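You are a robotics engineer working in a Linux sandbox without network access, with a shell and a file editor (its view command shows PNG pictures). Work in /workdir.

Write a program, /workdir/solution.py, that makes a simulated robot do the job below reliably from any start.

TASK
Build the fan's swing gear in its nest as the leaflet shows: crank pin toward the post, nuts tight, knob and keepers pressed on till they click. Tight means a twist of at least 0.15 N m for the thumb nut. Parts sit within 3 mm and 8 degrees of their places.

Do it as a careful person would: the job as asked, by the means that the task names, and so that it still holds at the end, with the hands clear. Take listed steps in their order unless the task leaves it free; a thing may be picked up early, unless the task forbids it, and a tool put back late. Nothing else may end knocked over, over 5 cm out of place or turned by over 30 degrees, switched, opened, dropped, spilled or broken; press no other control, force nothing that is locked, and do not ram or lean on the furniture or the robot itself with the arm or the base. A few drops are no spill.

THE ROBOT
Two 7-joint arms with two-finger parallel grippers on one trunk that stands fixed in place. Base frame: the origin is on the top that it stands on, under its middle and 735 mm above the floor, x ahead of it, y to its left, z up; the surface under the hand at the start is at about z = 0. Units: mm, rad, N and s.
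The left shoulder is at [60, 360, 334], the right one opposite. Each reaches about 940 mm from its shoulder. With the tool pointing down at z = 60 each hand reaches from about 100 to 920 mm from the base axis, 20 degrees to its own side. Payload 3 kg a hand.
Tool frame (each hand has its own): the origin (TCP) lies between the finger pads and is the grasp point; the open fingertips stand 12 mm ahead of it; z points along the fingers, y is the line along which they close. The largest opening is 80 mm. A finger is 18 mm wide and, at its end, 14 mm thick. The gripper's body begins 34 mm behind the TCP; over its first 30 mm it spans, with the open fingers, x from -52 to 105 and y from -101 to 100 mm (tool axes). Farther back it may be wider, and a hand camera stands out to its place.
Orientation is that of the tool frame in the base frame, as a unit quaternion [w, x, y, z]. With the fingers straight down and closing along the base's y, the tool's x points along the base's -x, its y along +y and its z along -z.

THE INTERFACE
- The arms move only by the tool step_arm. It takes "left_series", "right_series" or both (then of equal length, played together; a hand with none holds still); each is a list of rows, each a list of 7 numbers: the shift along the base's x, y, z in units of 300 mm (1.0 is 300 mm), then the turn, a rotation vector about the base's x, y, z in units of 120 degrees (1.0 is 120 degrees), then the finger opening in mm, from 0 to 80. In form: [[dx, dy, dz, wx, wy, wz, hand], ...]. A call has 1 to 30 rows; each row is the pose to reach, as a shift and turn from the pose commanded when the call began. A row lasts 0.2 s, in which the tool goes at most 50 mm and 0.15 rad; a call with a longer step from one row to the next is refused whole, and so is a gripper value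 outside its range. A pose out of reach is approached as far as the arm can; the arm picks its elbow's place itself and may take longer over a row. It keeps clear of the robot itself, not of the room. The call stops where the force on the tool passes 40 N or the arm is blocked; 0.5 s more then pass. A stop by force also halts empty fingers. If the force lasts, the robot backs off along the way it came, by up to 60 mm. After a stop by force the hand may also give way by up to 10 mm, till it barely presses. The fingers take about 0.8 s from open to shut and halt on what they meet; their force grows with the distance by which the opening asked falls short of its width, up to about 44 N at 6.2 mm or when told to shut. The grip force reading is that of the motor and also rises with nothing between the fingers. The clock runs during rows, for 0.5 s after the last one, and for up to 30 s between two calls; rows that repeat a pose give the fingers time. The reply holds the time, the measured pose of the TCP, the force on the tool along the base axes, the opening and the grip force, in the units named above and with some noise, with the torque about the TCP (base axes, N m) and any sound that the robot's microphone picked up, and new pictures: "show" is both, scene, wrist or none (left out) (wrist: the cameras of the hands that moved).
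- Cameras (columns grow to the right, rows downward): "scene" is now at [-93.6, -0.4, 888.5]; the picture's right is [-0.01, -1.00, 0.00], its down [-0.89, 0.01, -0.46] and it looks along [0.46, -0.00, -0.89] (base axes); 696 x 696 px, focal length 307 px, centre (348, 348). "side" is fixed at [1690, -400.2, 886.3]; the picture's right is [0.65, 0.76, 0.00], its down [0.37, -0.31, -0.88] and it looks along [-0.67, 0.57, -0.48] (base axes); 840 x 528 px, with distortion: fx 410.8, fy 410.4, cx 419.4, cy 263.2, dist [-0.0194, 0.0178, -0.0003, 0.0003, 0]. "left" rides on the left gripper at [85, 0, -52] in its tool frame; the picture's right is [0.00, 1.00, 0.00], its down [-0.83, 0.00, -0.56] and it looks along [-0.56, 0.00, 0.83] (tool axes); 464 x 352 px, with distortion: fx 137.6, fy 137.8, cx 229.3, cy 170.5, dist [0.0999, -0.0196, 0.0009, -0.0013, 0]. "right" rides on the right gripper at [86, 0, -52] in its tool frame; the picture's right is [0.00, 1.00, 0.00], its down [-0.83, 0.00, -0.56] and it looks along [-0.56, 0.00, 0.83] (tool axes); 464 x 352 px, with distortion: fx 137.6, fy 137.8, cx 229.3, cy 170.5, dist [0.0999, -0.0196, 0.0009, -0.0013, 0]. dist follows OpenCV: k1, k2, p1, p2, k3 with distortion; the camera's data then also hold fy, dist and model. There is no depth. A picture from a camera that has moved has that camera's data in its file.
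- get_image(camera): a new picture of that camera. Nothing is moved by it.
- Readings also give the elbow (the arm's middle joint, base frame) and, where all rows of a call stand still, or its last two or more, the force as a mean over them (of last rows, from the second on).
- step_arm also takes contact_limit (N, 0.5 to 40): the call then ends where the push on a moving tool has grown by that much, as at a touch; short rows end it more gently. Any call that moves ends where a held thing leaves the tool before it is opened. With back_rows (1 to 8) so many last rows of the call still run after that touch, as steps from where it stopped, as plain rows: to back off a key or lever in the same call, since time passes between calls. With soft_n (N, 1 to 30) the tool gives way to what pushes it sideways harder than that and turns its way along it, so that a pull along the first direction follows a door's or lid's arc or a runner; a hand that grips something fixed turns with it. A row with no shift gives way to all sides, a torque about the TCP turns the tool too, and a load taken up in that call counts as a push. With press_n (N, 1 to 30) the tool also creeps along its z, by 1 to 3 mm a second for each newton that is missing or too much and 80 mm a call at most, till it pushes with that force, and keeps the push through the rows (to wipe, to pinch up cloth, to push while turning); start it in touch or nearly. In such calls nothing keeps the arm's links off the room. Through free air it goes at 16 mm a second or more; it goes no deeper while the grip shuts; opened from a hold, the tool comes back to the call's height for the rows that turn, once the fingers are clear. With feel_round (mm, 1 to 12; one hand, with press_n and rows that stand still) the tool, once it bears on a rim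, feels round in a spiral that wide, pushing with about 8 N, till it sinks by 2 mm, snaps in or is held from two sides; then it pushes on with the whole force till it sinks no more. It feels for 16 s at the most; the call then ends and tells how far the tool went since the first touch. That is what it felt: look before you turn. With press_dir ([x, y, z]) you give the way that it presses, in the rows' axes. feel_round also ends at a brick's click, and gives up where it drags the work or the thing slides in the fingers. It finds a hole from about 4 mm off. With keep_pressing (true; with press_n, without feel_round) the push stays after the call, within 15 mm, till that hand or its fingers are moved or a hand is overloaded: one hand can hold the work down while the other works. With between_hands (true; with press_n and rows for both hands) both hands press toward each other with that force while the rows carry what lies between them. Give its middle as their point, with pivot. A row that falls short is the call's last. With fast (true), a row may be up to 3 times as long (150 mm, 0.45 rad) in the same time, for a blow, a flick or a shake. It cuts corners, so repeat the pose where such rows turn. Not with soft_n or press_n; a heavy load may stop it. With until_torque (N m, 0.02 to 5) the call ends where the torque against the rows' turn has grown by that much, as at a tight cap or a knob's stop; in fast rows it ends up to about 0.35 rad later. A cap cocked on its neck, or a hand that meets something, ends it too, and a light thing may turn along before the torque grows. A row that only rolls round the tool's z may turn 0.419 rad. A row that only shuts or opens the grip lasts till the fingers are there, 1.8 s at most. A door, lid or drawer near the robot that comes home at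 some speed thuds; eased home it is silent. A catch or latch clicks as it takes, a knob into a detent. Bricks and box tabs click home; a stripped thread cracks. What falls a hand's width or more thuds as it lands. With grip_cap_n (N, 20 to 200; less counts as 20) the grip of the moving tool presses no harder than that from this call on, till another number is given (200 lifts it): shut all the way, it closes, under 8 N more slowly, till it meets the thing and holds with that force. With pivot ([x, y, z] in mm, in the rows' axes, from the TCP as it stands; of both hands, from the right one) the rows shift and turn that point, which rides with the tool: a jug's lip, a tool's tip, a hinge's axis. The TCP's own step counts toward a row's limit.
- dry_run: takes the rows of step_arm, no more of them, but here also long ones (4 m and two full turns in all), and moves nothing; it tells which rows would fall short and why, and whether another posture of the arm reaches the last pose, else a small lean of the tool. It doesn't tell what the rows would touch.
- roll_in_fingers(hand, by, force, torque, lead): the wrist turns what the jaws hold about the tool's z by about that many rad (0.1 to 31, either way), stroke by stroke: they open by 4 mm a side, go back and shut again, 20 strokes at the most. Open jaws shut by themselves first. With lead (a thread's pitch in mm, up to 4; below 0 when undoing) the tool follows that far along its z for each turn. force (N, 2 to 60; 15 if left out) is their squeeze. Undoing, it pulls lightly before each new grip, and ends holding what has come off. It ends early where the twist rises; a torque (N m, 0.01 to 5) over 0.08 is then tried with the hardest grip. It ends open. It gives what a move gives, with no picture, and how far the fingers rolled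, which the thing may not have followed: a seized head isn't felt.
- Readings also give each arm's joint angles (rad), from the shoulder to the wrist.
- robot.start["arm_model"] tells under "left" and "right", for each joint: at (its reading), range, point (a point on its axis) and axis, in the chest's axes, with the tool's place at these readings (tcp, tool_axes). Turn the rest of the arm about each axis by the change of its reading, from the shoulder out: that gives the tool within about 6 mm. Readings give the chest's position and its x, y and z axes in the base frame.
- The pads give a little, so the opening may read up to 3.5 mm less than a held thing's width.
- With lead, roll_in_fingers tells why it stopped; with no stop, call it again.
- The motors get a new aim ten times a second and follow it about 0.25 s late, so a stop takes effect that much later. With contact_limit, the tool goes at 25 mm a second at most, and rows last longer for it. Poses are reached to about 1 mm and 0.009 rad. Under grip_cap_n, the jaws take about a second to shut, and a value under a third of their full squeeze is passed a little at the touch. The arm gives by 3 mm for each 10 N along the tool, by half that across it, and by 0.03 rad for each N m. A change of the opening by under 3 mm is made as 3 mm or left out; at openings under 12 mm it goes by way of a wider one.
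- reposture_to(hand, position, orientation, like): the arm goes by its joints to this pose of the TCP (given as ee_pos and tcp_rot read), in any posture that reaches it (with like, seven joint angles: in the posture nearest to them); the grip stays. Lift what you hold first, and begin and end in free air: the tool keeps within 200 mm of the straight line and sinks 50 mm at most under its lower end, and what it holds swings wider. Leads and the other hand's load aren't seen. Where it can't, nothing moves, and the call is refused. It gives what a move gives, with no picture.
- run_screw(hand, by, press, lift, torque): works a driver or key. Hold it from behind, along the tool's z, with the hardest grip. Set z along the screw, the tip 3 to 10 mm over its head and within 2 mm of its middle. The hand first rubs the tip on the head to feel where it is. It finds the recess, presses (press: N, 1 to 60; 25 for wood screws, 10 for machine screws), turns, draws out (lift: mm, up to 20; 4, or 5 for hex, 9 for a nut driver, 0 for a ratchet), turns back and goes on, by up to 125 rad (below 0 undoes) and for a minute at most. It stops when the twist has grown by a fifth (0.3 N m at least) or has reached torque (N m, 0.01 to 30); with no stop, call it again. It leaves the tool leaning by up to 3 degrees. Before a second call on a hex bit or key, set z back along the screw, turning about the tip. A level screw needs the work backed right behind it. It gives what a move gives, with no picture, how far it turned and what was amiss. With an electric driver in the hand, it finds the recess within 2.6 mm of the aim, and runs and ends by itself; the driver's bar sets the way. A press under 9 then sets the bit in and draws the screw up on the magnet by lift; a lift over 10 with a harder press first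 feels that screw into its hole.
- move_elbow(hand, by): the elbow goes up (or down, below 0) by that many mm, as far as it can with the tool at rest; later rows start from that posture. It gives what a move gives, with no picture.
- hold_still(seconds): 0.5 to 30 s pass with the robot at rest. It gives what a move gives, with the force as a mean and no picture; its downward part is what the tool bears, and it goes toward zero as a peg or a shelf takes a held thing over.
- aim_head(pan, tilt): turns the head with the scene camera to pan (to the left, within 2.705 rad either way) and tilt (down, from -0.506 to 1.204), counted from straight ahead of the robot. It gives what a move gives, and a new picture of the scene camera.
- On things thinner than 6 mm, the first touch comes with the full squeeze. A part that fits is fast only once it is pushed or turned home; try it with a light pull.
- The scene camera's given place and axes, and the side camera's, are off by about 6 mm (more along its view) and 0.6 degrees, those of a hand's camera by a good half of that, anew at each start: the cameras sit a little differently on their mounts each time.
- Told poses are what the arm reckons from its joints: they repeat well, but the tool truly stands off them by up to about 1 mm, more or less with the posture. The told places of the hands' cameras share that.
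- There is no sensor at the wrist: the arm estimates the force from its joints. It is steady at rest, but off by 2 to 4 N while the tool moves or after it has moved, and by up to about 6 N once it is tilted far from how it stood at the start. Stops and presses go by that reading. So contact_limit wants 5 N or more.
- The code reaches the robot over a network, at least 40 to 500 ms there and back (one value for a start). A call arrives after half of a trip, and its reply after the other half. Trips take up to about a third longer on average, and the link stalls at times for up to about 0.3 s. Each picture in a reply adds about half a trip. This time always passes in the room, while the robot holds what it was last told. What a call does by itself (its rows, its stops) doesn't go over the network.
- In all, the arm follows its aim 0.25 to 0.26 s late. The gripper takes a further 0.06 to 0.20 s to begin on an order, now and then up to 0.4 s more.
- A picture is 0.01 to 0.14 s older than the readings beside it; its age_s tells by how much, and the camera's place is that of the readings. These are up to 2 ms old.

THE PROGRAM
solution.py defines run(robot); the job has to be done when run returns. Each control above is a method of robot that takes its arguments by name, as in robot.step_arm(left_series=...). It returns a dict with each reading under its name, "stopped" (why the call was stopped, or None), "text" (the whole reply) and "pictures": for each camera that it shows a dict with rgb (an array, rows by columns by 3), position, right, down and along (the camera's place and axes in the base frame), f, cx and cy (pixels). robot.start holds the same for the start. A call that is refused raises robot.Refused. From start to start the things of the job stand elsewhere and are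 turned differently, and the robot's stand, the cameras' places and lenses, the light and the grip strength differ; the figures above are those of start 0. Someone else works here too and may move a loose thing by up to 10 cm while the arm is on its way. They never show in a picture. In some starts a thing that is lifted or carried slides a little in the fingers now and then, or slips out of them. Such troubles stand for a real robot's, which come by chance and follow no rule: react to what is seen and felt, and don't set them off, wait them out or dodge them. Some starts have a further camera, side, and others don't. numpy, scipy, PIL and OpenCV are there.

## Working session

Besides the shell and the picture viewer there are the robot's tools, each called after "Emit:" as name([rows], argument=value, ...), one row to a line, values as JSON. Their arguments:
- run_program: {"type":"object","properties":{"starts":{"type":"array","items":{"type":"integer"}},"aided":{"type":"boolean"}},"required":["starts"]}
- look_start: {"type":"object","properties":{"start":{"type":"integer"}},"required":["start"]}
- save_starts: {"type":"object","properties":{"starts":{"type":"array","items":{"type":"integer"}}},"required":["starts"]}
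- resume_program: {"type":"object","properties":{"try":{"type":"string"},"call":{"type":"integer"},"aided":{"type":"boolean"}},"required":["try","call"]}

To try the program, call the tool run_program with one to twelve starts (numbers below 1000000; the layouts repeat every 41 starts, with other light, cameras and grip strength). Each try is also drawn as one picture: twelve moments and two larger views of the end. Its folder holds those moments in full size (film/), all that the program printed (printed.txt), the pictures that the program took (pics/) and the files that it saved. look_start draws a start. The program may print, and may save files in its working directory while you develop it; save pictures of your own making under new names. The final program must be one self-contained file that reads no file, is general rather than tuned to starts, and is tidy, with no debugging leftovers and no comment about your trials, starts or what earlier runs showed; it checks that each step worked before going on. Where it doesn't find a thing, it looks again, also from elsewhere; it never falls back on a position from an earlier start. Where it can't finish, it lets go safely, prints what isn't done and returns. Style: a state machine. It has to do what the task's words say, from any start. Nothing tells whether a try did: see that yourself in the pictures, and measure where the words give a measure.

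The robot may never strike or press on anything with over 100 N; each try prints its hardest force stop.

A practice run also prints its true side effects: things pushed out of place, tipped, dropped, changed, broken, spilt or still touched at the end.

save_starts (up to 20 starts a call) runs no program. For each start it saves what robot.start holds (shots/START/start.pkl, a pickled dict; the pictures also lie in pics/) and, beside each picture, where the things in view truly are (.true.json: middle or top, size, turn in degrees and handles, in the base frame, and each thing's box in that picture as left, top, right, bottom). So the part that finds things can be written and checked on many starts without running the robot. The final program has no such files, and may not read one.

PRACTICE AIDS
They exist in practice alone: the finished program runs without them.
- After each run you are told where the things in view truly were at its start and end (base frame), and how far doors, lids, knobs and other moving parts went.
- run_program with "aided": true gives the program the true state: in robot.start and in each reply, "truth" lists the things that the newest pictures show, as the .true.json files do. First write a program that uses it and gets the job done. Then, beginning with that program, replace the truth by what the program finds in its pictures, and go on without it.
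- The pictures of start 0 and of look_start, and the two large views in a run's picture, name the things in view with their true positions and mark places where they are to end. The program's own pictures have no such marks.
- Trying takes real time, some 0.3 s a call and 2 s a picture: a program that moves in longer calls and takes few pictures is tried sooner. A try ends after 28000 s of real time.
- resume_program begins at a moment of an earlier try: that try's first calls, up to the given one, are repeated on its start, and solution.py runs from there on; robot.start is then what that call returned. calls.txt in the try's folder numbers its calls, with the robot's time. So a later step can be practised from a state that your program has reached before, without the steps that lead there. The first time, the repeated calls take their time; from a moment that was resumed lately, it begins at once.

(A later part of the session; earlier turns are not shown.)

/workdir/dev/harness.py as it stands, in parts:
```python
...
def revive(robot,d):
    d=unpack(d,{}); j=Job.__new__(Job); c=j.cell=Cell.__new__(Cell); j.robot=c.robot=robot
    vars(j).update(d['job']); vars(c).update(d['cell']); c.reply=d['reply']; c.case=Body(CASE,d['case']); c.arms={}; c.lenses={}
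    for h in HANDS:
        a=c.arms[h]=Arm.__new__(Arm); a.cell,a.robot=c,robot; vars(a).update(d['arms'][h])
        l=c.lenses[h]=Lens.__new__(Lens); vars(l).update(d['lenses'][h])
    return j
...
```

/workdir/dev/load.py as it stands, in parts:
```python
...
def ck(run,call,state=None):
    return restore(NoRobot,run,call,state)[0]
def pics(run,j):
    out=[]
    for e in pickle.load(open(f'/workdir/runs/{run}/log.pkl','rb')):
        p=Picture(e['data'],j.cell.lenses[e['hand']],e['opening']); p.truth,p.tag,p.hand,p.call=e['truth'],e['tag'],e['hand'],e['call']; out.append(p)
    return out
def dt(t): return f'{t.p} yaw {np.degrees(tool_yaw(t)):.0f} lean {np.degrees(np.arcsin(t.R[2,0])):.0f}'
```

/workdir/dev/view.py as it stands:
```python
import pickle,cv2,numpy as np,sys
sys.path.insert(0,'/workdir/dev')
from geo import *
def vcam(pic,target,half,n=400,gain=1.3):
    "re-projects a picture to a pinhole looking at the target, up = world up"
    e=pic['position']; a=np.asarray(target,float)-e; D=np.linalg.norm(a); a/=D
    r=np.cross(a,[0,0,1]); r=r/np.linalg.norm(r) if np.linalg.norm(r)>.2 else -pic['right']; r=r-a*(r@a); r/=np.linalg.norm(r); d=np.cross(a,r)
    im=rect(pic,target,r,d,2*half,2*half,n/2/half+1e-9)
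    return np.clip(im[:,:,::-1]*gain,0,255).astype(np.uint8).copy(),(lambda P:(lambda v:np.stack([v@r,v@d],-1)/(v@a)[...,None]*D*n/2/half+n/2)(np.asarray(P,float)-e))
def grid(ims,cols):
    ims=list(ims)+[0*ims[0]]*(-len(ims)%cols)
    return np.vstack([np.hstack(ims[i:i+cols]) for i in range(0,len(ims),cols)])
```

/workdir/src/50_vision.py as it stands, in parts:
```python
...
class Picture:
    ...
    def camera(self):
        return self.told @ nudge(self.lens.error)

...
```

```bash
cd /workdir && cat src/50_vision.py src/60_cell.py
```

```text
# ---------------------------------------------------------------- pictures

def nudge(x):
    """A small change of pose from a shift in mm and a turn in rad."""
    return Pose(x[:3], rot_vec(x[3:6]))


def camera_pose(data):
    axes = np.stack([data['right'], data['down'], data['along']], 1)
    return Pose(data['position'], Rotation.from_matrix(axes).as_matrix())


class Lens:
    """A hand camera: where it is told to sit on the tool, and the correction found for that."""

    def __init__(self, data, tool):
        self.on_tool = tool.inv() @ camera_pose(data)
        self.error = np.zeros(6)
        self.board_colour = np.ones(3)


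class Picture:
    """A hand camera's picture, with the tool pose and the opening at which it was taken."""

    def __init__(self, data, lens, opening):
        self.data, self.lens, self.opening = data, lens, opening
        self.rgb = np.asarray(data['rgb'], np.float32)
        self.told = camera_pose(data)
        self.tool = self.told @ lens.on_tool.inv()

    @property
    def camera(self):
        return self.told @ nudge(self.lens.error)

    def pixels(self, seen):
        """Pixels of points in the camera's frame."""
        data = self.data
        depth = np.maximum(seen[..., 2], 1e-3)
        x, y = np.clip(seen[..., 0] / depth, -2, 2), np.clip(seen[..., 1] / depth, -2, 2)
        k1, k2, p1, p2, k3 = data.get('dist', np.zeros(5))
        r2 = np.minimum(x * x + y * y, 4.5)
        radial = 1 + r2 * (k1 + r2 * (k2 + r2 * k3))
        u = x * radial + 2 * p1 * x * y + p2 * (r2 + 2 * x * x)
        v = y * radial + p1 * (r2 + 2 * y * y) + 2 * p2 * x * y
        return np.stack([data['cx'] + data['f'] * u, data['cy'] + data.get('fy', data['f']) * v], -1)

    def project(self, points):
        return self.pixels(self.camera.inv()(points))

    def cast(self, pixels, height):
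        """The points at a height that the pixels look at."""
        data, camera = self.data, self.camera
        matrix = np.array([[data['f'], 0, data['cx']], [0, data.get('fy', data['f']), data['cy']], [0, 0, 1]])
        flat = cv2.undistortPoints(np.reshape(pixels, (-1, 1, 2)).astype(float), matrix, vec(*data['dist']))[:, 0]
        rays = np.c_[flat, np.ones(len(flat))] @ camera.R.T
        return camera.p + rays * (height - camera.p[2]) / np.minimum(rays[:, 2:], -0.02)

    def sample(self, pixels, image=None):
        image = self.rgb if image is None else image
        flat = pixels.reshape(-1, pixels.shape[-2], 2).astype(np.float32)
        values = cv2.remap(image, flat, None, cv2.INTER_CUBIC, borderMode=cv2.BORDER_REPLICATE)
        return values.reshape(pixels.shape[:-1] + image.shape[2:])

    @cached_property
    def usable(self):
        """The pixels that show neither the gripper nor the picture's rim."""
        mask = np.zeros(self.rgb.shape[:2], np.uint8)
        for box in hand_solids(self.opening)[3:]:
            hull = cv2.convexHull(self.project(self.tool(box.grid(8))).round().astype(np.int32))
            cv2.fillConvexPoly(mask, hull, 1)
        mask[int(self.project(self.tool((20, 0, -34)))[1]) - 4:] = 1
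        mask[[0, -1]] = mask[:, [0, -1]] = 1
        return cv2.dilate(mask, np.ones((5, 5), np.uint8)) == 0

    def indices(self, pixels):
        rows, columns = self.rgb.shape[:2]
        whole = np.clip(pixels, 0, (columns - 1, rows - 1)).round().astype(int)
        return whole[..., 1], whole[..., 0]

    def shows(self, pixels):
        return self.usable[self.indices(pixels)]

    def visible_edges(self, body, others=()):
        """Points and tangents, in the body's frame, of the edges that this picture shows of it."""
        eye = self.camera.p
        points, tangents = body.shape.edges(body.pose.inv()(eye))
        world = body.pose(points)
        keep = self.shows(self.project(world))
        for blocker in (body, *others):
            keep[keep] = ~blocker.hides(world[keep], eye)
        return points[keep], tangents[keep]

    @cached_property
    def edge_maps(self):
        """For eight directions, how clearly an edge runs that way at or next to each pixel."""
        smooth = cv2.GaussianBlur(self.rgb, (0, 0), 0.6)
        du, dv = (cv2.Sobel(smooth, cv2.CV_32F, *order, ksize=1) for order in ((1, 0), (0, 1)))
        across = [contrast(dv * np.cos(a) - du * np.sin(a)) for a in np.arange(8) * np.pi / 8]
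        maps = [np.clip((across[i] - across[(i + 4) % 8] - 3) / 12, 0, 1).astype(np.float32) for i in range(8)]
        return np.array([(cv2.GaussianBlur(m, (0, 0), 0.8) - 0.3) * self.usable for m in maps])

    def edge_scores(self, points, tangents, shifts):
        """How well model edges, given in the base frame, meet the picture's edges for each shift."""
        scores = []
        for some in np.array_split(shifts, len(shifts) * len(points) // 300000 + 1):
            pixels = self.project(points + some[:, None])
            along = self.project(points + 0.5 * tangents + some[:, None]) - pixels
            direction = np.round(np.arctan2(along[..., 1], along[..., 0]) * 8 / np.pi).astype(int) % 8
            scores.append(self.edge_maps[(direction, *self.indices(pixels))].sum(1))
        return np.concatenate(scores)

    def find_edges(self, pixels, normals, reach):
        """How far along its normal each pixel is from an edge, and how distinct that edge is."""
        steps = np.arange(-reach - 1.5, reach + 1.6, 0.5)
        line = pixels[:, None] + steps[:, None] * normals[:, None]
        sideways = normals[:, None, ::-1] * (1, -1)
        profile = np.mean([self.sample(line + s * sideways) for s in (-1, 0, 1)], 0)
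        strength = contrast(profile[:, 2:] - profile[:, :-2])
        left, middle, right = strength[:, :-2], strength[:, 1:-1], strength[:, 2:]
        steps = steps[2:-2]
        score = np.where((middle >= left) & (middle > right), middle, 0) * np.exp(-0.7 * (steps / reach) ** 2)
        rows, best = np.arange(len(pixels)), score.argmax(1)
        left, middle, right = left[rows, best], middle[rows, best], right[rows, best]
        offset = steps[best] + 0.25 * np.clip((left - right) / np.minimum(left + right - 2 * middle, -1e-6), -1, 1)
        return offset, np.where(score[rows, best] > 0, np.clip((middle - 4) / 10, 0, 1), 0)


def contrast(slope):
    """The size of a colour difference, with changes of hue counted more than those of brightness."""
    hue = slope - slope.mean(-1, keepdims=True)
    return np.sqrt((slope ** 2).mean(-1) + 3 * (hue ** 2).mean(-1))


def lattice(x, y, z, step):
    """Shifts up to x, y and z either way."""
    axes = [np.arange(-(size // step), size // step + 1) * step for size in (x, y, z)]
    return np.stack(np.meshgrid(*axes), -1).reshape(-1, 3).astype(float)


def normals_of(pixels_of, points, tangents):
    along = unit(pixels_of(points + 0.2 * tangents) - pixels_of(points - 0.2 * tangents))
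    return along[:, ::-1] * (1, -1)


def fit_edges(views, spread, reaches=(5, 3.5, 2.5, 1.5, 1.5)):
    """Fits parameters, starting from zero, so that model edges lie on the pictures' edges.

    A view is (picture, points, tangents, place): place(x) is the model's pose in the camera's frame.
    spread is how far each parameter is expected to be off. Returns the parameters and the share of the
    model's edges that was found in the pictures.
    """
    spread = np.asarray(spread, float)
    free = np.flatnonzero(spread > 0)
    x, support = np.zeros(len(spread)), 0.0
    views = [view for view in views if len(view[1])]
    for reach in reaches if views else ():
        slopes, offsets, weights = [], [], []
        for picture, points, tangents, place in views:
            pose = place(x)
            pixels = picture.pixels(pose(points))
            normals = normals_of(lambda p: picture.pixels(pose(p)), points, tangents)
            offset, weight = picture.find_edges(pixels, normals, reach)
            moved = [picture.pixels(place(x + 1e-3 * spread * (np.arange(len(x)) == i))(points)) for i in free]
            slopes.append((((np.array(moved) - pixels) * normals).sum(-1) / 1e-3).T)
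            offsets.append(offset)
            weights.append(weight)
        slopes, offsets, weights = np.vstack(slopes), np.concatenate(offsets), np.concatenate(weights)
        step = np.zeros(len(free))
        for scale in (1.0, 0.6, 0.35, 0.35):
            trust = weights / (1 + ((offsets - slopes @ step) / (scale * reach)) ** 2) ** 2
            step = np.linalg.solve(slopes.T @ (trust[:, None] * slopes) + np.eye(len(free)),
                                   slopes.T @ (trust * offsets) - x[free] / spread[free])
        x[free] += step * spread[free]
        support = float(np.mean(weights * (np.abs(offsets - slopes @ step) < 0.9)))
    return x, support


def fit_body(body, pictures, spread, others=(), axes=np.eye(3), reaches=(4, 3, 2, 1.5, 1.5)):
    """The pose at which a body best meets the pictures' edges, and the share of its edges found there.

    spread gives how far it may be shifted along, and turned about, the given axes.
    """
    def moved(x):
        return body.pose.turned(rot_vec(axes @ x[3:]), body.centre).shifted(axes @ x[:3])

    views = [(picture, *picture.visible_edges(body, others), lambda x, to=picture.camera.inv(): to @ moved(x))
             for picture in pictures]
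    x, support = fit_edges(views, spread, reaches)
    return moved(x), support


# ---------------------------------------------------------------- what is where

WALL_Y = -680.0
SIGHT = rad(28)
HANDY_YAW = {'left': rad(-40), 'right': rad(40)}
FEET = [Body(Shape(Cylinder(FOOT_RADIUS - 12, 0, 400)), Pose(SHOULDER * (1, side, 0))) for side in SIDES]


class Cell:
    """The robot and everything known about the table."""

    def __init__(self, robot):
        self.robot, self.reply = robot, robot.start
        self.arms = {hand: Arm(self, hand) for hand in HANDS}
        self.lenses = {hand: Lens(robot.start['pictures'][hand], self.arms[hand].tool) for hand in HANDS}
        self.board = Pose((330, 0, BOARD_TOP))
        self.case = Body(CASE, self.board)
        self.loose, self.fitted = [], []
        self.active = 'left'

    def note(self, reply):
        self.reply = reply
        return reply

    def surroundings(self, points):
        """The distance to the leaflet and to the wall beside the table."""
        return np.minimum(Body(LEAFLET, self.board @ LEAFLET_PLACE).distance(points), points[..., 1] - WALL_Y)

    def fixtures(self):
        return [Body(shape, self.board) for shape in FIXTURES]

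    def things(self, *but):
        return [body for body in (self.case, *self.fixtures(), *self.loose, *self.fitted) if body not in but]

    def ground(self, points):
        """The height of the board or table under some points."""
        on_board = (np.abs(self.board.inv()(points)[..., :2]) < (160, 420)).all(-1)
        return self.board.p[2] - BOARD_TOP * ~on_board

    def crowding(self, tool, opening, bodies):
        """A cost for how near the hand comes to things on its way down to a pose; None if it would touch."""
        points = tool(hand_points(opening))
        points = points[points[:, 2] < SAFE_HEIGHT]
        if not len(points):
            return 0.0
        if min(Body(BOARD, self.board).distance(points).min(), points[:, 2].min() - self.board.p[2] + BOARD_TOP) < 0.8:
            return None
        swept = np.vstack([points + UP * up for up in (0, 5, 10, 16, 23, 31, 40, 50)])
        swept = swept[swept[:, 2] < SAFE_HEIGHT]
        gaps = vec(*[body.gap(swept if isinstance(body, Part) else points, 10)
                     for body in (*bodies, Body(BOARD_SIDES, self.board))])
        return None if gaps.min() < 1.2 else float(1.5 * ((1 - gaps / 10) ** 2).sum())

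    def travel(self, hand, posture):
        self.active = hand
        self.arms[hand].travel(posture)

    def photo(self, hand):
        data = self.robot.get_image(camera=hand)['pictures'][hand]
        return Picture(data, self.lenses[hand], self.arms[hand].width)

    def viewpoint(self, hand, point, distance, yaw, slant):
        """A tool pose above the parts from which the camera sees a point at a slant from the vertical."""
        tool = tool_pose((0, 0, 0), yaw, slant - SIGHT)
        sight = tool.R @ vec(-np.sin(SIGHT), 0, np.cos(SIGHT))
        tool = tool.shifted(point - distance * sight - tool(self.lenses[hand].on_tool.p))
        lowest = tool(hand_points(80))[:, 2].min()
        return tool.shifted(sight * max(SAFE_HEIGHT - lowest, 0) / sight[2])

    def look_at(self, point, distance, slant, hands=HANDS, yaw=None, unlike=()):
        """Takes a picture of a point, if possible from another direction than some earlier pictures."""
        others = [body for body in self.things() + FEET if body.distance(point) > 6]
        options = []
        for hand, heading, tilt in product(hands, rad(np.arange(-180, 180, 15)), rad([0, 15, 30, 45, 55])):
            tool = self.viewpoint(hand, point, distance, heading, tilt)
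            eye = tool(self.lenses[hand].on_tool.p)
            cost = 2 * abs(tilt - slant) + (np.linalg.norm(eye - point) - distance) / 60 + 0.6 * (hand != self.active)
            cost += 0.15 * abs(wrap(heading - HANDY_YAW[hand])) if yaw is None else 2 * abs(wrap(heading - yaw))
            cost += sum(4 * max(0, 0.9 - angle_between(unit(eye - point), unit(old.camera.p - point))) for old in unlike)
            options.append((cost, (hand, tool, eye)))

        def reach(option):
            hand, tool, eye = option
            found = self.arms[hand].posture_for(tool)
            if found is not None:
                hidden = any(body.hides(point[None], eye)[0] for body in others)
                return 0.5 * found[0] + 3 * hidden, (hand, found[1])

        found = cheapest(options, reach)
        if found is None:
            raise Trouble(f'no view of {point.round()}')
        hand, posture = found[1]
        self.travel(hand, posture)
        if self.arms[hand].opening < 70:
            self.arms[hand].set_opening(80)
        return self.photo(hand)

    # -- the case, and the cameras' errors

    def find_case(self, picture):
        """Searches a picture from high above for the case. Returns whether it is there."""
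        shifts, found = lattice(130, 220, 0, 3.5), []
        for yaw in rad([-12, -6, 0, 6, 12]):
            case = Body(CASE, Pose(self.board.p, rot_z(yaw)))
            points, tangents = picture.visible_edges(case)
            scores = picture.edge_scores(case.pose(points[::8]), tangents[::8] @ case.pose.R.T, shifts)
            found.append((scores.max(), case.pose.shifted(shifts[scores.argmax()])))
        pose, support = fit_body(Body(CASE, max(found, key=lambda f: f[0])[1]), [picture], (4, 4, 0, 0, 0, 0.06))
        if support > 0.4:
            self.board = self.case.pose = pose
        return support > 0.4

    def calibrate(self, pictures):
        """Finds the case's place and each camera's error from pictures taken all round the case."""
        slopes, shifts, offsets = [], lattice(12, 12, 16, 2), []
        for picture in pictures:
            points, tangents = picture.visible_edges(self.case, self.fixtures())
            points, tangents = self.case.pose(points[::5]), tangents[::5] @ self.case.pose.R.T
            offsets.append(shifts[picture.edge_scores(points, tangents, shifts).argmax()])
            slopes.append(np.hstack([np.eye(3)] + [-picture.told.R * (picture.lens is lens) for lens in self.lenses.values()]))
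        prior = np.diag(1 / vec(10, 10, 0.5, 4, 4, 8, 4, 4, 8))
        x = np.linalg.lstsq(np.vstack(slopes + [prior]), np.concatenate(offsets + [np.zeros(9)]), rcond=None)[0]
        self.board = self.case.pose = self.case.pose.shifted(x[:3])
        for lens, shift in zip(self.lenses.values(), x[3:].reshape(2, 3)):
            lens.error[:3] += shift

        def place(x, picture, index):
            first = 6 + 6 * list(self.lenses.values()).index(picture.lens)
            camera = picture.told.shifted(x[18 + 3 * index:][:3]) @ nudge(picture.lens.error + x[first:first + 6])
            return camera.inv() @ self.case.pose @ nudge(x)

        views = [(picture, *picture.visible_edges(self.case, self.fixtures()), partial(place, picture=picture, index=i))
                 for i, picture in enumerate(pictures)]
        spread = [2, 2, 0.5, 0, 0, 0.02] + [2, 2, 3, 0.007, 0.007, 0.007] * 2 + [0.25] * 3 * len(pictures)
        x, support = fit_edges(views, spread, (3, 2.5, 2, 1.5, 1.5, 1.5))
        self.board = self.case.pose = self.case.pose @ nudge(x)
        for lens, error in zip(self.lenses.values(), x[6:18].reshape(2, 6)):
            lens.error += error
        return support
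```

```bash
cd /workdir && cat src/80_plan.py src/90_job.py
```

```text
# ---------------------------------------------------------------- choosing a grip

HEADINGS = rad(np.arange(0, 360, 10))
LEANS = rad(np.arange(-180, 180, 7.5))
# How far ahead of the TCP the grip point lies, how far the grip is moved up the part, and what that costs.
DEPTHS = {(6.0, 0.0): 0.0, (3.0, 0.0): 0.3, (8.5, 0.0): 0.6, (7.0, 4.0): 1.2}


def wide(kind):
    """The opening with which the fingers come down round a part."""
    return round(min(kind.width + 11, 80))


def loose(kind):
    """The opening with which they let go of it."""
    return round(max(kind.width + 6, 14))


def grasp_of(kind, heading, lean, depth):
    """The tool's pose in a part's frame."""
    tool = tool_pose((0, 0, 0), heading, lean)
    return tool.shifted(kind.grip - depth[0] * tool.axis + depth[1] * np.sign(np.cos(lean)) * UP)


class Plan:
    """How a part is to be picked and where it goes: to its seat, or down on the board for a new grip."""

    def __init__(self, hand, grasp, pick_posture, goal, place_posture, to_seat):
        self.hand, self.grasp, self.goal, self.to_seat = hand, grasp, goal, to_seat
        self.pick_posture, self.place_posture = pick_posture, place_posture


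class Planner:
    """Searches the hands, and the ways to grip a part, for the move with the most room."""

    def __init__(self, cell, part, shunned):
        self.cell, self.part, self.kind, self.shunned = cell, part, part.kind, shunned
        self.others = cell.things(part)

    def access(self, hand, grasp, pose, opening, bodies):
        """The cost of having the hand on a part at a pose, and the posture above it; None if it cannot be."""
        tool = pose @ grasp
        crowding = self.cell.crowding(tool, opening, bodies)
        if crowding is None:
            return None
        lowest = min(tool(hand_points(opening))[:, 2].min(), Part(self.kind, pose).points[:, 2].min())
        found = self.cell.arms[hand].posture_for(tool, SAFE_HEIGHT - lowest)
        if found is None:
            return None
        tried = sum(hand == old_hand and np.linalg.norm(tool.p - old.p) < 30
                    and np.linalg.norm(rot_log(tool.R @ old.R.T)) < 0.5 for old_hand, old in self.shunned)
        return crowding + 0.5 * found[0] + 1.5 * tried, found[1]

    def attitude(self, hand, tool):
        """A first guess at how awkward a tool pose is, or None for one that is out of the question."""
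        slant, roll = angle_between(tool.axis, -UP), abs(tool.R[2, 1])
        if slant > rad(66) or roll > 0.5:
            return None
        return 2.2 * slant + 3 * roll + 0.15 * abs(wrap(tool_yaw(tool) - HANDY_YAW[hand]))

    def search(self, goals, leans, to_seat):
        """The best plan. goals(grasp) lists (cost, pose of the part) for a grasp."""
        kind, options = self.kind, []
        for hand, heading, lean, depth in product(HANDS, HEADINGS if kind.sides is None else rad(kind.sides), leans, DEPTHS):
            cost = self.attitude(hand, self.part.pose @ grasp_of(kind, heading, lean, depth))
            if cost is not None:
                options.append((cost + DEPTHS[depth] + 0.1 * (hand != self.cell.active), (hand, heading, lean, depth)))

        @lru_cache(None)
        def ends(hand, heading, lean, depth):
            grasp = grasp_of(kind, heading, lean, depth)
            costs = [(cost, self.attitude(hand, pose @ grasp), pose) for cost, pose in goals(grasp)]
            return [(cost + attitude, pose) for cost, attitude, pose in costs if attitude is not None]

        @lru_cache(None)
        def best_end(hand, *how):
            def reach(pose):
                found = self.access(hand, grasp_of(kind, *how), pose, loose(kind), self.others)
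                return found and (found[0], (pose, found[1]))
            return cheapest(ends(hand, *how), reach)

        def at_end(option):
            """A round part goes down the same way from whichever side it was gripped."""
            return (option[0], 0.0, *option[2:]) if kind.fits is None else option

        def complete(option):
            hand, grasp = option[0], grasp_of(kind, *option[1:])
            start = self.access(hand, grasp, self.part.pose, wide(kind), self.others + [self.part])
            end = start and best_end(*at_end(option))
            if end:
                goal = end[1][0] @ grasp_of(kind, *at_end(option)[1:]) @ grasp.inv()
                return start[0] + end[0] - least(option), Plan(hand, grasp, start[1], goal, end[1][1], to_seat)

        def least(option):
            return min((cost for cost, _ in ends(*at_end(option))), default=np.inf)

        return cheapest([(cost + least(option), option) for cost, option in options if least(option) < np.inf], complete)

    def to_seat(self, seat):
        turns = HEADINGS if self.kind.fits is None else rad(self.kind.fits)
        goals = [(0.0, seat @ Pose(R=rot_z(turn))) for turn in turns]
        return self.search(lambda grasp: goals, [0.0] if self.kind is NUT else LEANS, True)

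    def to_spot(self, spot):
        """A plan to put the part down at a spot, as nearly upright as the hand allows."""
        def goals(grasp):
            found = []
            for lean in rad(np.arange(-37.5, 61, 7.5)):
                tool = tool_pose((0, 0, 0), 0, lean)
                part = Part(self.kind, tool @ grasp.inv())
                bottom = part.points[:, 2].min()
                drop = max(bottom - tool(hand_points(loose(self.kind)))[:, 2].min() + 1.2, 0)
                pose = part.pose.shifted(spot - part.centre * (1, 1, 0) + UP * (drop - bottom))
                if drop < 4:
                    cost = 7 * angle_between(pose.axis, UP) + 0.5 * drop
                    found += [(cost, pose.turned(rot_z(turn), spot)) for turn in HEADINGS[::3]]
            return found
        return self.search(goals, LEANS, False)


# ---------------------------------------------------------------- the job

class Job:
    """The state machine. Each state is a method that returns the next state."""

    def __init__(self, robot):
        self.robot, self.cell = robot, Cell(robot)
        self.step, self.failures, self.shunned = 0, 0, []
        self.part = self.plan = self.held = None

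    def run(self, state):
        while state:
            try:
                state = state()
            except Trouble as trouble:
                print(f'step {self.step + 1}: {trouble}')
                state = self.recover

    @property
    def kind(self):
        return STEPS[self.step][0]

    @property
    def seat(self):
        return self.cell.case.pose @ STEPS[self.step][1]

    @property
    def arm(self):
        return self.cell.arms[self.plan.hand]

    def recover(self):
        return None

    def choose(self):
        if self.step == len(STEPS):
            return None
        self.part = next(part for part in self.cell.loose if part.kind is self.kind)
        found = Planner(self.cell, self.part, self.shunned).to_seat(self.seat)
        if found is None:
            raise Trouble('no plan')
        self.plan = found[1]
        return self.pick

    def pick(self):
        cell, arm, part, grasp = self.cell, self.arm, self.part, self.plan.grasp
        cell.travel(arm.hand, self.plan.pick_posture)
        tool = part.pose @ grasp
        above = part.points[:, 2].max() + 7 - tool(hand_points(wide(part.kind)))[:, 2].min()
        arm.come_down(tool, above, opening=wide(part.kind))
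        picture = cell.photo(arm.hand)
        before = part.pose
        part.pose, support = fit_body(part, [picture], (2, 2, 0.5, 0, 0, 0.05 * (part.kind.fits is not None or part.kind is SHAFT)), cell.things(part))
        print('  near', part.pose.p - before.p, np.degrees(rot_log(part.pose.R @ before.R.T)), round(support, 2))
        tool = part.pose @ grasp
        arm.go(tool.raised(above))
        if not arm.move(tool, 5, hold=1, contact_limit=10):
            raise Trouble('the fingers met something on the way down')
        arm.set_opening(0)
        print('  width', arm.width, arm.force, arm.tool.p - tool.p)
        if abs(arm.width - part.kind.width + 1) > 3:
            raise Trouble('the fingers did not close on the part')
        picture = cell.photo(arm.hand)
        pose, support = fit_body(part, [picture], (1, 1, 0.3, 0.01, 0.01, 0.03), cell.things(part), picture.tool.R)
        seen = picture.tool.inv() @ pose
        self.held = picture.tool.inv() @ part.pose
        self.held = self.held.shifted(-self.held(part.kind.grip) * (0, 1, 0))
        print('  held', seen(part.kind.grip) - self.held(part.kind.grip), np.degrees(rot_log(seen.R @ self.held.R.T)), round(support, 2))
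        cell.loose.remove(part)
        arm.load = self.held(part.shape.creases[0][::5])
        return self.carry

    def carry(self):
        arm = self.arm
        self.cell.travel(arm.hand, self.plan.place_posture)
        arm.come_down(self.plan.goal @ self.held.inv(), self.kind.entry + 4)
        return self.align

    def align(self):
        cell, arm, part = self.cell, self.arm, self.part
        in_case = cell.case.pose.inv() @ self.plan.goal
        for attempt in range(2):
            picture = cell.photo(arm.hand)
            part.pose = picture.tool @ self.held
            case, support = fit_body(cell.case, [picture], (1, 1, 1, 0.003, 0.003, 0.003), [part, *cell.fitted], reaches=(3, 2, 1.5, 1.5))
            pose, support2 = fit_body(part, [picture], (1, 0.5, 0.3, 0.005, 0.02, 0.02 * (part.kind.fits is not None)), [], picture.tool.R)
            print('  case', case.p - cell.case.pose.p, np.degrees(rot_log(case.R @ cell.case.pose.R.T)), round(support, 2))
            print('  part', picture.tool.R.T @ (pose(part.shape.centre) - part.centre), np.degrees(picture.tool.R.T @ rot_log(pose.R @ part.pose.R.T)), round(support2, 2))
            goal = (case @ in_case).raised(self.kind.entry + 4)
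            change = goal @ part.pose.inv()
            error = goal.p - part.pose.p
            print('  error', error, np.degrees(rot_log(change.R)))
            self.home = goal.raised(-self.kind.entry - 4) @ self.held.inv()
            if np.linalg.norm(error[:2]) < 0.4:
                break
            arm.go(change @ arm.aim, hold=1)
        return self.insert

    def shortfall(self):
        return self.arm.tool.p[2] - self.home.p[2]

    def tell(self, what, force):
        arm = self.arm
        print(' ', what, 'short by', round(self.shortfall(), 2), 'side', (arm.tool.p - self.home.p)[:2], arm.force - force, self.cell.reply['time_s'], extra(self.cell.reply))

    def insert(self):
        arm = self.arm
        force = arm.force
        arm.move(arm.aim.raised(-self.shortfall() - 2), 2, hold=1, contact_limit=7)
        self.tell('insert', force)
        self.cell.photo(arm.hand)
        if self.kind is NUT:
            return self.screw
        if self.kind in (KNOB, KEEPER):
            return self.press
        return self.feel if self.shortfall() > 1.5 else self.release

    def screw(self):
        arm = self.arm
        wind = 1 if arm.hand == 'right' else -1
        turned = 0
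        while turned < 34:
            stroke = min(2.45 - wind * (arm.q[6] + 0.785), 35 - turned)
            ok = arm.roll(stroke, until_torque=0.2)
            print('  stroke', stroke, ok, arm.q, arm.force, arm.reading('moment'), self.cell.reply['time_s'], extra(self.cell.reply))
            if not ok:
                break
            turned += stroke
            arm.set_opening(NUT.width + 9)
            arm.roll(-2.45 - wind * (arm.q[6] + 0.785))
            arm.move(arm.aim.raised(-stroke / 6.28))
            arm.set_opening(0)
            print('    ', arm.q, arm.width, arm.tool.p, true(self.cell.photo(arm.hand), 'nut') if self.step == 8 else '')
        r = self.cell.note(self.robot.roll_in_fingers(hand=arm.hand, by=12, force=20, torque=0.3, lead=1.0))
        arm.aim = arm.tool
        print('  roll', r['time_s'], extra(r), arm.tool.p, true(self.cell.photo(arm.hand), 'nut'))
        return self.release

    def press(self):
        arm = self.arm
        for force in (6, 12, 20, 30):
            before = arm.force
            arm.move(arm.aim, hold=6, press_n=force, press_dir=[0, 0, -1], **({'feel_round': 3} if force == 6 else {}))
            self.tell(f'press {force}', before)
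            print('    ', true(self.cell.photo(arm.hand), 'knob', 'keeper', 'link'))
            if 'click' in self.cell.reply['text']:
                break
        return self.release

    def feel(self):
        arm = self.arm
        force = arm.force
        arm.move(arm.aim, hold=2, press_n=10, feel_round=3, press_dir=[0, 0, -1])
        self.tell('feel', force)
        self.cell.photo(arm.hand)
        if self.shortfall() > 1.5:
            raise Trouble('blocked')
        return self.release

    def release(self):
        arm, part = self.arm, self.part
        part.pose = self.plan.goal
        arm.set_opening(loose(part.kind))
        arm.load = np.zeros((0, 3))
        arm.rise()
        self.cell.fitted.append(part)
        self.cell.photo(arm.hand)
        self.step += 1
        return self.choose
```

```bash
cd /workdir && cat dev/harness.py dev/load.py dev/run_log.py; cat /tmp/plan.py
```

```text
import pickle,time,re,copy,io
np.set_printoptions(precision=2,suppress=True,linewidth=200)
LOG=[];TRACE=[];CK={};TRUTH={};CALLS=[0]
KINDS={k.name:k for k,_ in STEPS}
TN={'gear case lid':'lid','swing link':'link','link keeper':'keeper'}
class Counted:
    def __init__(s,r): s.r=r; s.start=r.start; s.Refused=r.Refused
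    def __getattr__(s,n):
        f=getattr(s.r,n)
        def g(**k):
            try: r=f(**k)
            except s.Refused as e: TRACE.append((CALLS[0],n,k,'refused '+str(e))); raise
            CALLS[0]+=1; TRACE.append((CALLS[0],n,k,{a:b for a,b in r.items() if a!='pictures'}))
            snd=[l for l in r.get('text','').split('\n') if re.search('heard|slid|slip|left the|crack',l)]
            if snd: print('   SOUND',CALLS[0],snd)
            return r
        return g
def photo(s,hand):
    r=s.robot.get_image(camera=hand); d=r['pictures'][hand]
    p=Picture(d,s.lenses[hand],s.arms[hand].width); p.n=len(LOG); p.truth=r.get('truth')
    LOG.append(dict(hand=hand,data=d,opening=p.opening,truth=p.truth,tag=getattr(s,'tag',''),t=s.reply['time_s'],call=CALLS[0])); return p
Cell.photo=photo
def pack(o):
    if isinstance(o,Pose): return ('#P',o.p,o.R)
    if isinstance(o,Part): return ('#Part',o.kind.name,pack(o.pose),{k:pack(v) for k,v in vars(o).items() if k not in('kind','pose','shape')},id(o))
    if isinstance(o,Plan): return ('#Plan',{k:pack(v) for k,v in vars(o).items()})
    if isinstance(o,Kind): return ('#K',o.name)
    if isinstance(o,Picture): return ('#None',)
    if isinstance(o,(list,tuple)): return type(o)(pack(x) for x in o)
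    if isinstance(o,dict): return {k:pack(v) for k,v in o.items()}
    return o
def unpack(o,memo):
    if isinstance(o,tuple) and o and isinstance(o[0],str) and o[0][0]=='#':
        if o[0]=='#None': return None
        if o[0]=='#P': return Pose(o[1],o[2])
        if o[0]=='#K': return KINDS[o[1]]
        if o[0]=='#Part':
            if o[4] not in memo:
                memo[o[4]]=Part(KINDS[o[1]],unpack(o[2],memo)); vars(memo[o[4]]).update(unpack(o[3],memo))
            return memo[o[4]]
        p=Plan.__new__(Plan); vars(p).update(unpack(o[1],memo)); return p
    if isinstance(o,(list,tuple)): return type(o)(unpack(x,memo) for x in o)
    if isinstance(o,dict): return {k:unpack(v,memo) for k,v in o.items()}
    return o
def snapshot(j):
    c=j.cell
    return copy.deepcopy(pack(dict(job={k:v for k,v in vars(j).items() if k not in('robot','cell') and not callable(v) or isinstance(v,Pose)},
        cell={k:v for k,v in vars(c).items() if k not in('robot','reply','arms','lenses','case')},case=c.case.pose,reply={k:v for k,v in c.reply.items() if k!='pictures'},
        arms={h:{k:v for k,v in vars(a).items() if k not in('cell','robot')} for h,a in c.arms.items()},lenses={h:vars(l) for h,l in c.lenses.items()})))
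def revive(robot,d):
    d=unpack(d,{}); j=Job.__new__(Job); c=j.cell=Cell.__new__(Cell); j.robot=c.robot=robot
    vars(j).update(d['job']); vars(c).update(d['cell']); c.reply=d['reply']; c.case=Body(CASE,d['case']); c.arms={}; c.lenses={}
    for h in HANDS:
        a=c.arms[h]=Arm.__new__(Arm); a.cell,a.robot=c,robot; vars(a).update(d['arms'][h])
        l=c.lenses[h]=Lens.__new__(Lens); vars(l).update(d['lenses'][h])
    return j
def restore(robot,run,call,state=None):
    ck=pickle.load(open(f'/workdir/runs/{run}/ck.pkl','rb')); CK.update({k:v for k,v in ck.items() if k[0]<=call})
    key=[k for k in ck if k[0]==call and state in(None,k[2])][0]; CALLS[0]=call
    j=revive(Counted(robot),ck[key]); return j,getattr(j,key[2])
def dump(j):
    pickle.dump(LOG,open('log.pkl','wb')); pickle.dump(CK,open('ck.pkl','wb')); pickle.dump(TRACE,open('trace.pkl','wb'))
def drive(j,state,until=None):
    try:
        while state:
            n=state.__name__; j.cell.tag=f'{j.step} {n}'; CK[CALLS[0],j.step,n]=snapshot(j)
            print(f'[{CALLS[0]}] t={j.cell.reply["time_s"]:.0f} pic={len(LOG)} step {j.step} {STEPS[j.step][0].name if j.step<len(STEPS) else ""}: {n}')
            if until and until(j,n): break
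            try: state=state()
            except Trouble as t:
                print('  TROUBLE',t); j.trouble=str(t); state=j.recover
    finally: dump(j)
def true_parts():
    out={}
    for e in LOG:
        for t in e['truth'] or []:
            n=TN.get(t['name'],t['name'])
            if n in KINDS: out[n,tuple(np.round(np.array(t['centre'])/8))]=t
    parts=[]
    for (n,_),t in out.items():
        k=KINDS[n]; R=rot_z(rad(t['yaw'])) if k.fits is not None else np.eye(3)
        if any(p.kind is k and np.linalg.norm(p.centre-t['centre'])<8 for p in parts): continue
        parts.append(Part(k,Pose(t['centre']-R@k.shape.centre,R)))
    return parts
def calibrate(c):
    c.tag='over'; p=c.look_at(c.board((0,0,10)),300,0,['left']); print('case',c.find_case(p),c.board.p,np.degrees(c.board.yaw))
    c.tag='cal'; P=[]
    for hand,s in(('left',-1),('right',1)):
        for yaw,slant in((-30,15),(45,45),(100,0),(165,30)):
            P.append(c.look_at(c.board((0,-10,25)),150,rad(slant),[hand],rad(s*yaw)))
    t=time.process_time(); print('support',c.calibrate(P),c.board.p,np.degrees(c.board.yaw),[(l.error[:3],np.degrees(l.error[3:])) for l in c.lenses.values()],time.process_time()-t,c.reply['time_s'])
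def survey(c):
    c.tag='survey'
    for x,y in ((40,340),(50,170),(60,-150),(60,-360),(-130,-170),(-150,-350)):
        c.look_at(c.board((x,y,0)),140,0)
def by_truth(c):
    c.loose=[Part(k,c.board@k.home) for k in (SHAFT,AXLE,SPINDLE,LINK)]+[p for p in true_parts() if p.kind.home is None]

def extra(r):
    keys=('time_s','left_','right_','chest','head')
    return [l for l in r['text'].split('\n') if not l.startswith(keys)]
def true(p,*names): return [(t['name'],t['centre'],t['yaw'],t['tilt'],t['foot_top_z']) for t in (p.truth or []) if any(n in t['name'] for n in names)]
import glob,pickle,sys,time
for f in sorted(glob.glob('/workdir/src/*.py')): exec(compile(open(f).read(),f,'exec'))
sys.path.insert(0,'/workdir/dev')
import view as V
np.set_printoptions(precision=2,suppress=True,linewidth=200)
def q2R(q): return Rotation.from_quat([q[1],q[2],q[3],q[0]]).as_matrix()
def overlay(p,B,half,n=400,centre=None,gain=1.1,dots=True):
    c=p.camera; d={**p.data,'position':c.p,'right':c.R[:,0],'down':c.R[:,1],'along':c.R[:,2]}
    Bs=B if isinstance(B,list) else [B]
    im,f=V.vcam(d,Bs[0].centre if centre is None else centre,half,n,gain)
    for b in Bs if dots else ():
        for u in f(b.pose(p.visible_edges(b,[o for o in Bs if o is not b])[0])): cv2.circle(im,tuple(np.clip((u*16),-1e6,1e6).astype(int).tolist()),10,(255,0,255),-1,cv2.LINE_AA,4)
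    return im[:n,:n]
exec(open('/workdir/dev/harness.py').read())
class NoRobot:
    start=None; Refused=Exception
def ck(run,call,state=None):
    return restore(NoRobot,run,call,state)[0]
def pics(run,j):
    out=[]
    for e in pickle.load(open(f'/workdir/runs/{run}/log.pkl','rb')):
        p=Picture(e['data'],j.cell.lenses[e['hand']],e['opening']); p.truth,p.tag,p.hand,p.call=e['truth'],e['tag'],e['hand'],e['call']; out.append(p)
    return out
def dt(t): return f'{t.p} yaw {np.degrees(tool_yaw(t)):.0f} lean {np.degrees(np.arcsin(t.R[2,0])):.0f}'
def run(robot):
    j=Job(Counted(robot)); c=j.cell
    calibrate(c); survey(c); print('surveyed',c.reply['time_s'])
    T={}
    for e in LOG:
        for t in e['truth']:
            if t['tilt']>5 or 'spring' in t['name']:
                if TN.get(t['name'],t['name']) in KINDS: T[t['name'],tuple(np.round(np.array(t['centre'])/10))]=t
    by_truth(c)
    for t in T.values():
        print(t); c.tag='inspect '+t['name']
        try:
            p=c.look_at(vec(*t['centre']),120,0); c.look_at(vec(*t['centre']),130,rad(45),unlike=[p])
        except Trouble as e: print(e)
    drive(j,j.choose,lambda j,n:True)
exec(open('dev/load.py').read())
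S=pickle.load(open('shots/1/start.pkl','rb'))
class R: start=S
c=Cell(R); c.board=c.case.pose=Pose((360,-50,12))
def P(k,x,y,z,yaw=0): return Part(k,Pose((x,y,z),rot_z(rad(yaw))))
parts=[Part(k,c.board@k.home) for k in (SHAFT,AXLE,SPINDLE)]+[P(IDLER,405,319,12),P(CRANK,361,212,12,-36),P(WORM_GEAR,499,28,12),P(SPRING,101,-177,0),P(LID,430,-280,12,-90),P(NUT,238,-245,12),Part(NUT,Pose((201,-479,9.5),rot_vec(vec(rad(33),0,0)))@Pose((0,0,-6.5))),Part(LINK,c.board@LINK.home),P(KNOB,189,-345,0),P(KEEPER,363,-436,12),P(KEEPER,416,-363,12)]
c.loose=list(parts)
def d(t): return f'{t.p} yaw {np.degrees(tool_yaw(t)):.0f} lean {np.degrees(np.arcsin(t.R[2,0])):.0f}'
for p,(k,seat) in zip(parts,STEPS):
    t=time.time(); pl=Planner(c,p,[]); f=pl.to_seat(c.board@seat)
    if not f: print('no direct',time.time()-t); f=pl.to_spot(c.board((-90,-110,0)))
    print(k.name,'%.1fs'%(time.time()-t),f and ('%.2f'%f[0],f[1].hand,d(p.pose@f[1].grasp),d(f[1].goal@f[1].grasp),f[1].goal.axis))
    if f: print('     ',f[1].pick_posture,f[1].place_posture)
    c.loose.remove(p); p.pose=c.board@seat; c.fitted.append(p)
```

```bash
cd /workdir && cat dev/view.py && cat > /tmp/a.py <<'E'
exec(open('/workdir/dev/load.py').read())
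def last(run):
    c=pickle.load(open(f'/workdir/runs/{run}/ck.pkl','rb')); k=max(c); return revive(NoRobot,c[k])
run='016_start9'
j=last(run); P=pics(run,j)
print([(i,p.tag) for i,p in enumerate(P)])
S=[p for p in P if p.tag=='survey']
ims=[cv2.resize(p.rgb.astype(np.uint8),None,fx=1.5,fy=1.5,interpolation=cv2.INTER_CUBIC) for p in S]
im=np.vstack([np.hstack(ims[i:i+2]) for i in (0,2,4)])
cv2.imwrite('/tmp/s.png',im[...,::-1])
for p in S: print(p.hand,p.camera.p,dt(p.tool))
E
python3 /tmp/a.py
```

```text
import pickle,cv2,numpy as np,sys
sys.path.insert(0,'/workdir/dev')
from geo import *
def vcam(pic,target,half,n=400,gain=1.3):
    "re-projects a picture to a pinhole looking at the target, up = world up"
    e=pic['position']; a=np.asarray(target,float)-e; D=np.linalg.norm(a); a/=D
    r=np.cross(a,[0,0,1]); r=r/np.linalg.norm(r) if np.linalg.norm(r)>.2 else -pic['right']; r=r-a*(r@a); r/=np.linalg.norm(r); d=np.cross(a,r)
    im=rect(pic,target,r,d,2*half,2*half,n/2/half+1e-9)
    return np.clip(im[:,:,::-1]*gain,0,255).astype(np.uint8).copy(),(lambda P:(lambda v:np.stack([v@r,v@d],-1)/(v@a)[...,None]*D*n/2/half+n/2)(np.asarray(P,float)-e))
def grid(ims,cols):
    ims=list(ims)+[0*ims[0]]*(-len(ims)%cols)
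    return np.vstack([np.hstack(ims[i:i+cols]) for i in range(0,len(ims),cols)])
[(0, 'over'), (1, 'cal'), (2, 'cal'), (3, 'cal'), (4, 'cal'), (5, 'cal'), (6, 'cal'), (7, 'cal'), (8, 'cal'), (9, 'survey'), (10, 'survey'), (11, 'survey'), (12, 'survey'), (13, 'survey'), (14, 'survey'), (15, 'inspect thumb nut'), (16, 'inspect thumb nut'), (17, 'inspect thumb nut'), (18, 'inspect thumb nut'), (19, 'inspect clutch spring'), (20, 'inspect clutch spring')]
right [239.91 279.34 123.27] [309.34 345.88 114.92] yaw 45 lean -28
right [250.1  109.54 123.07] [319.51 176.12 114.82] yaw 45 lean -28
right [ 369.38 -257.02  122.96] [ 371.3  -160.89  114.26] yaw 90 lean -28
right [ 409.54 -462.64  123.17] [ 386.42 -369.29  114.74] yaw 105 lean -28
right [142.15  33.53 123.26] [165.09 -59.85 114.67] yaw -75 lean -28
left [ 158.1  -142.3   119.86] [ 158.69 -239.15  114.98] yaw -90 lean -28
```

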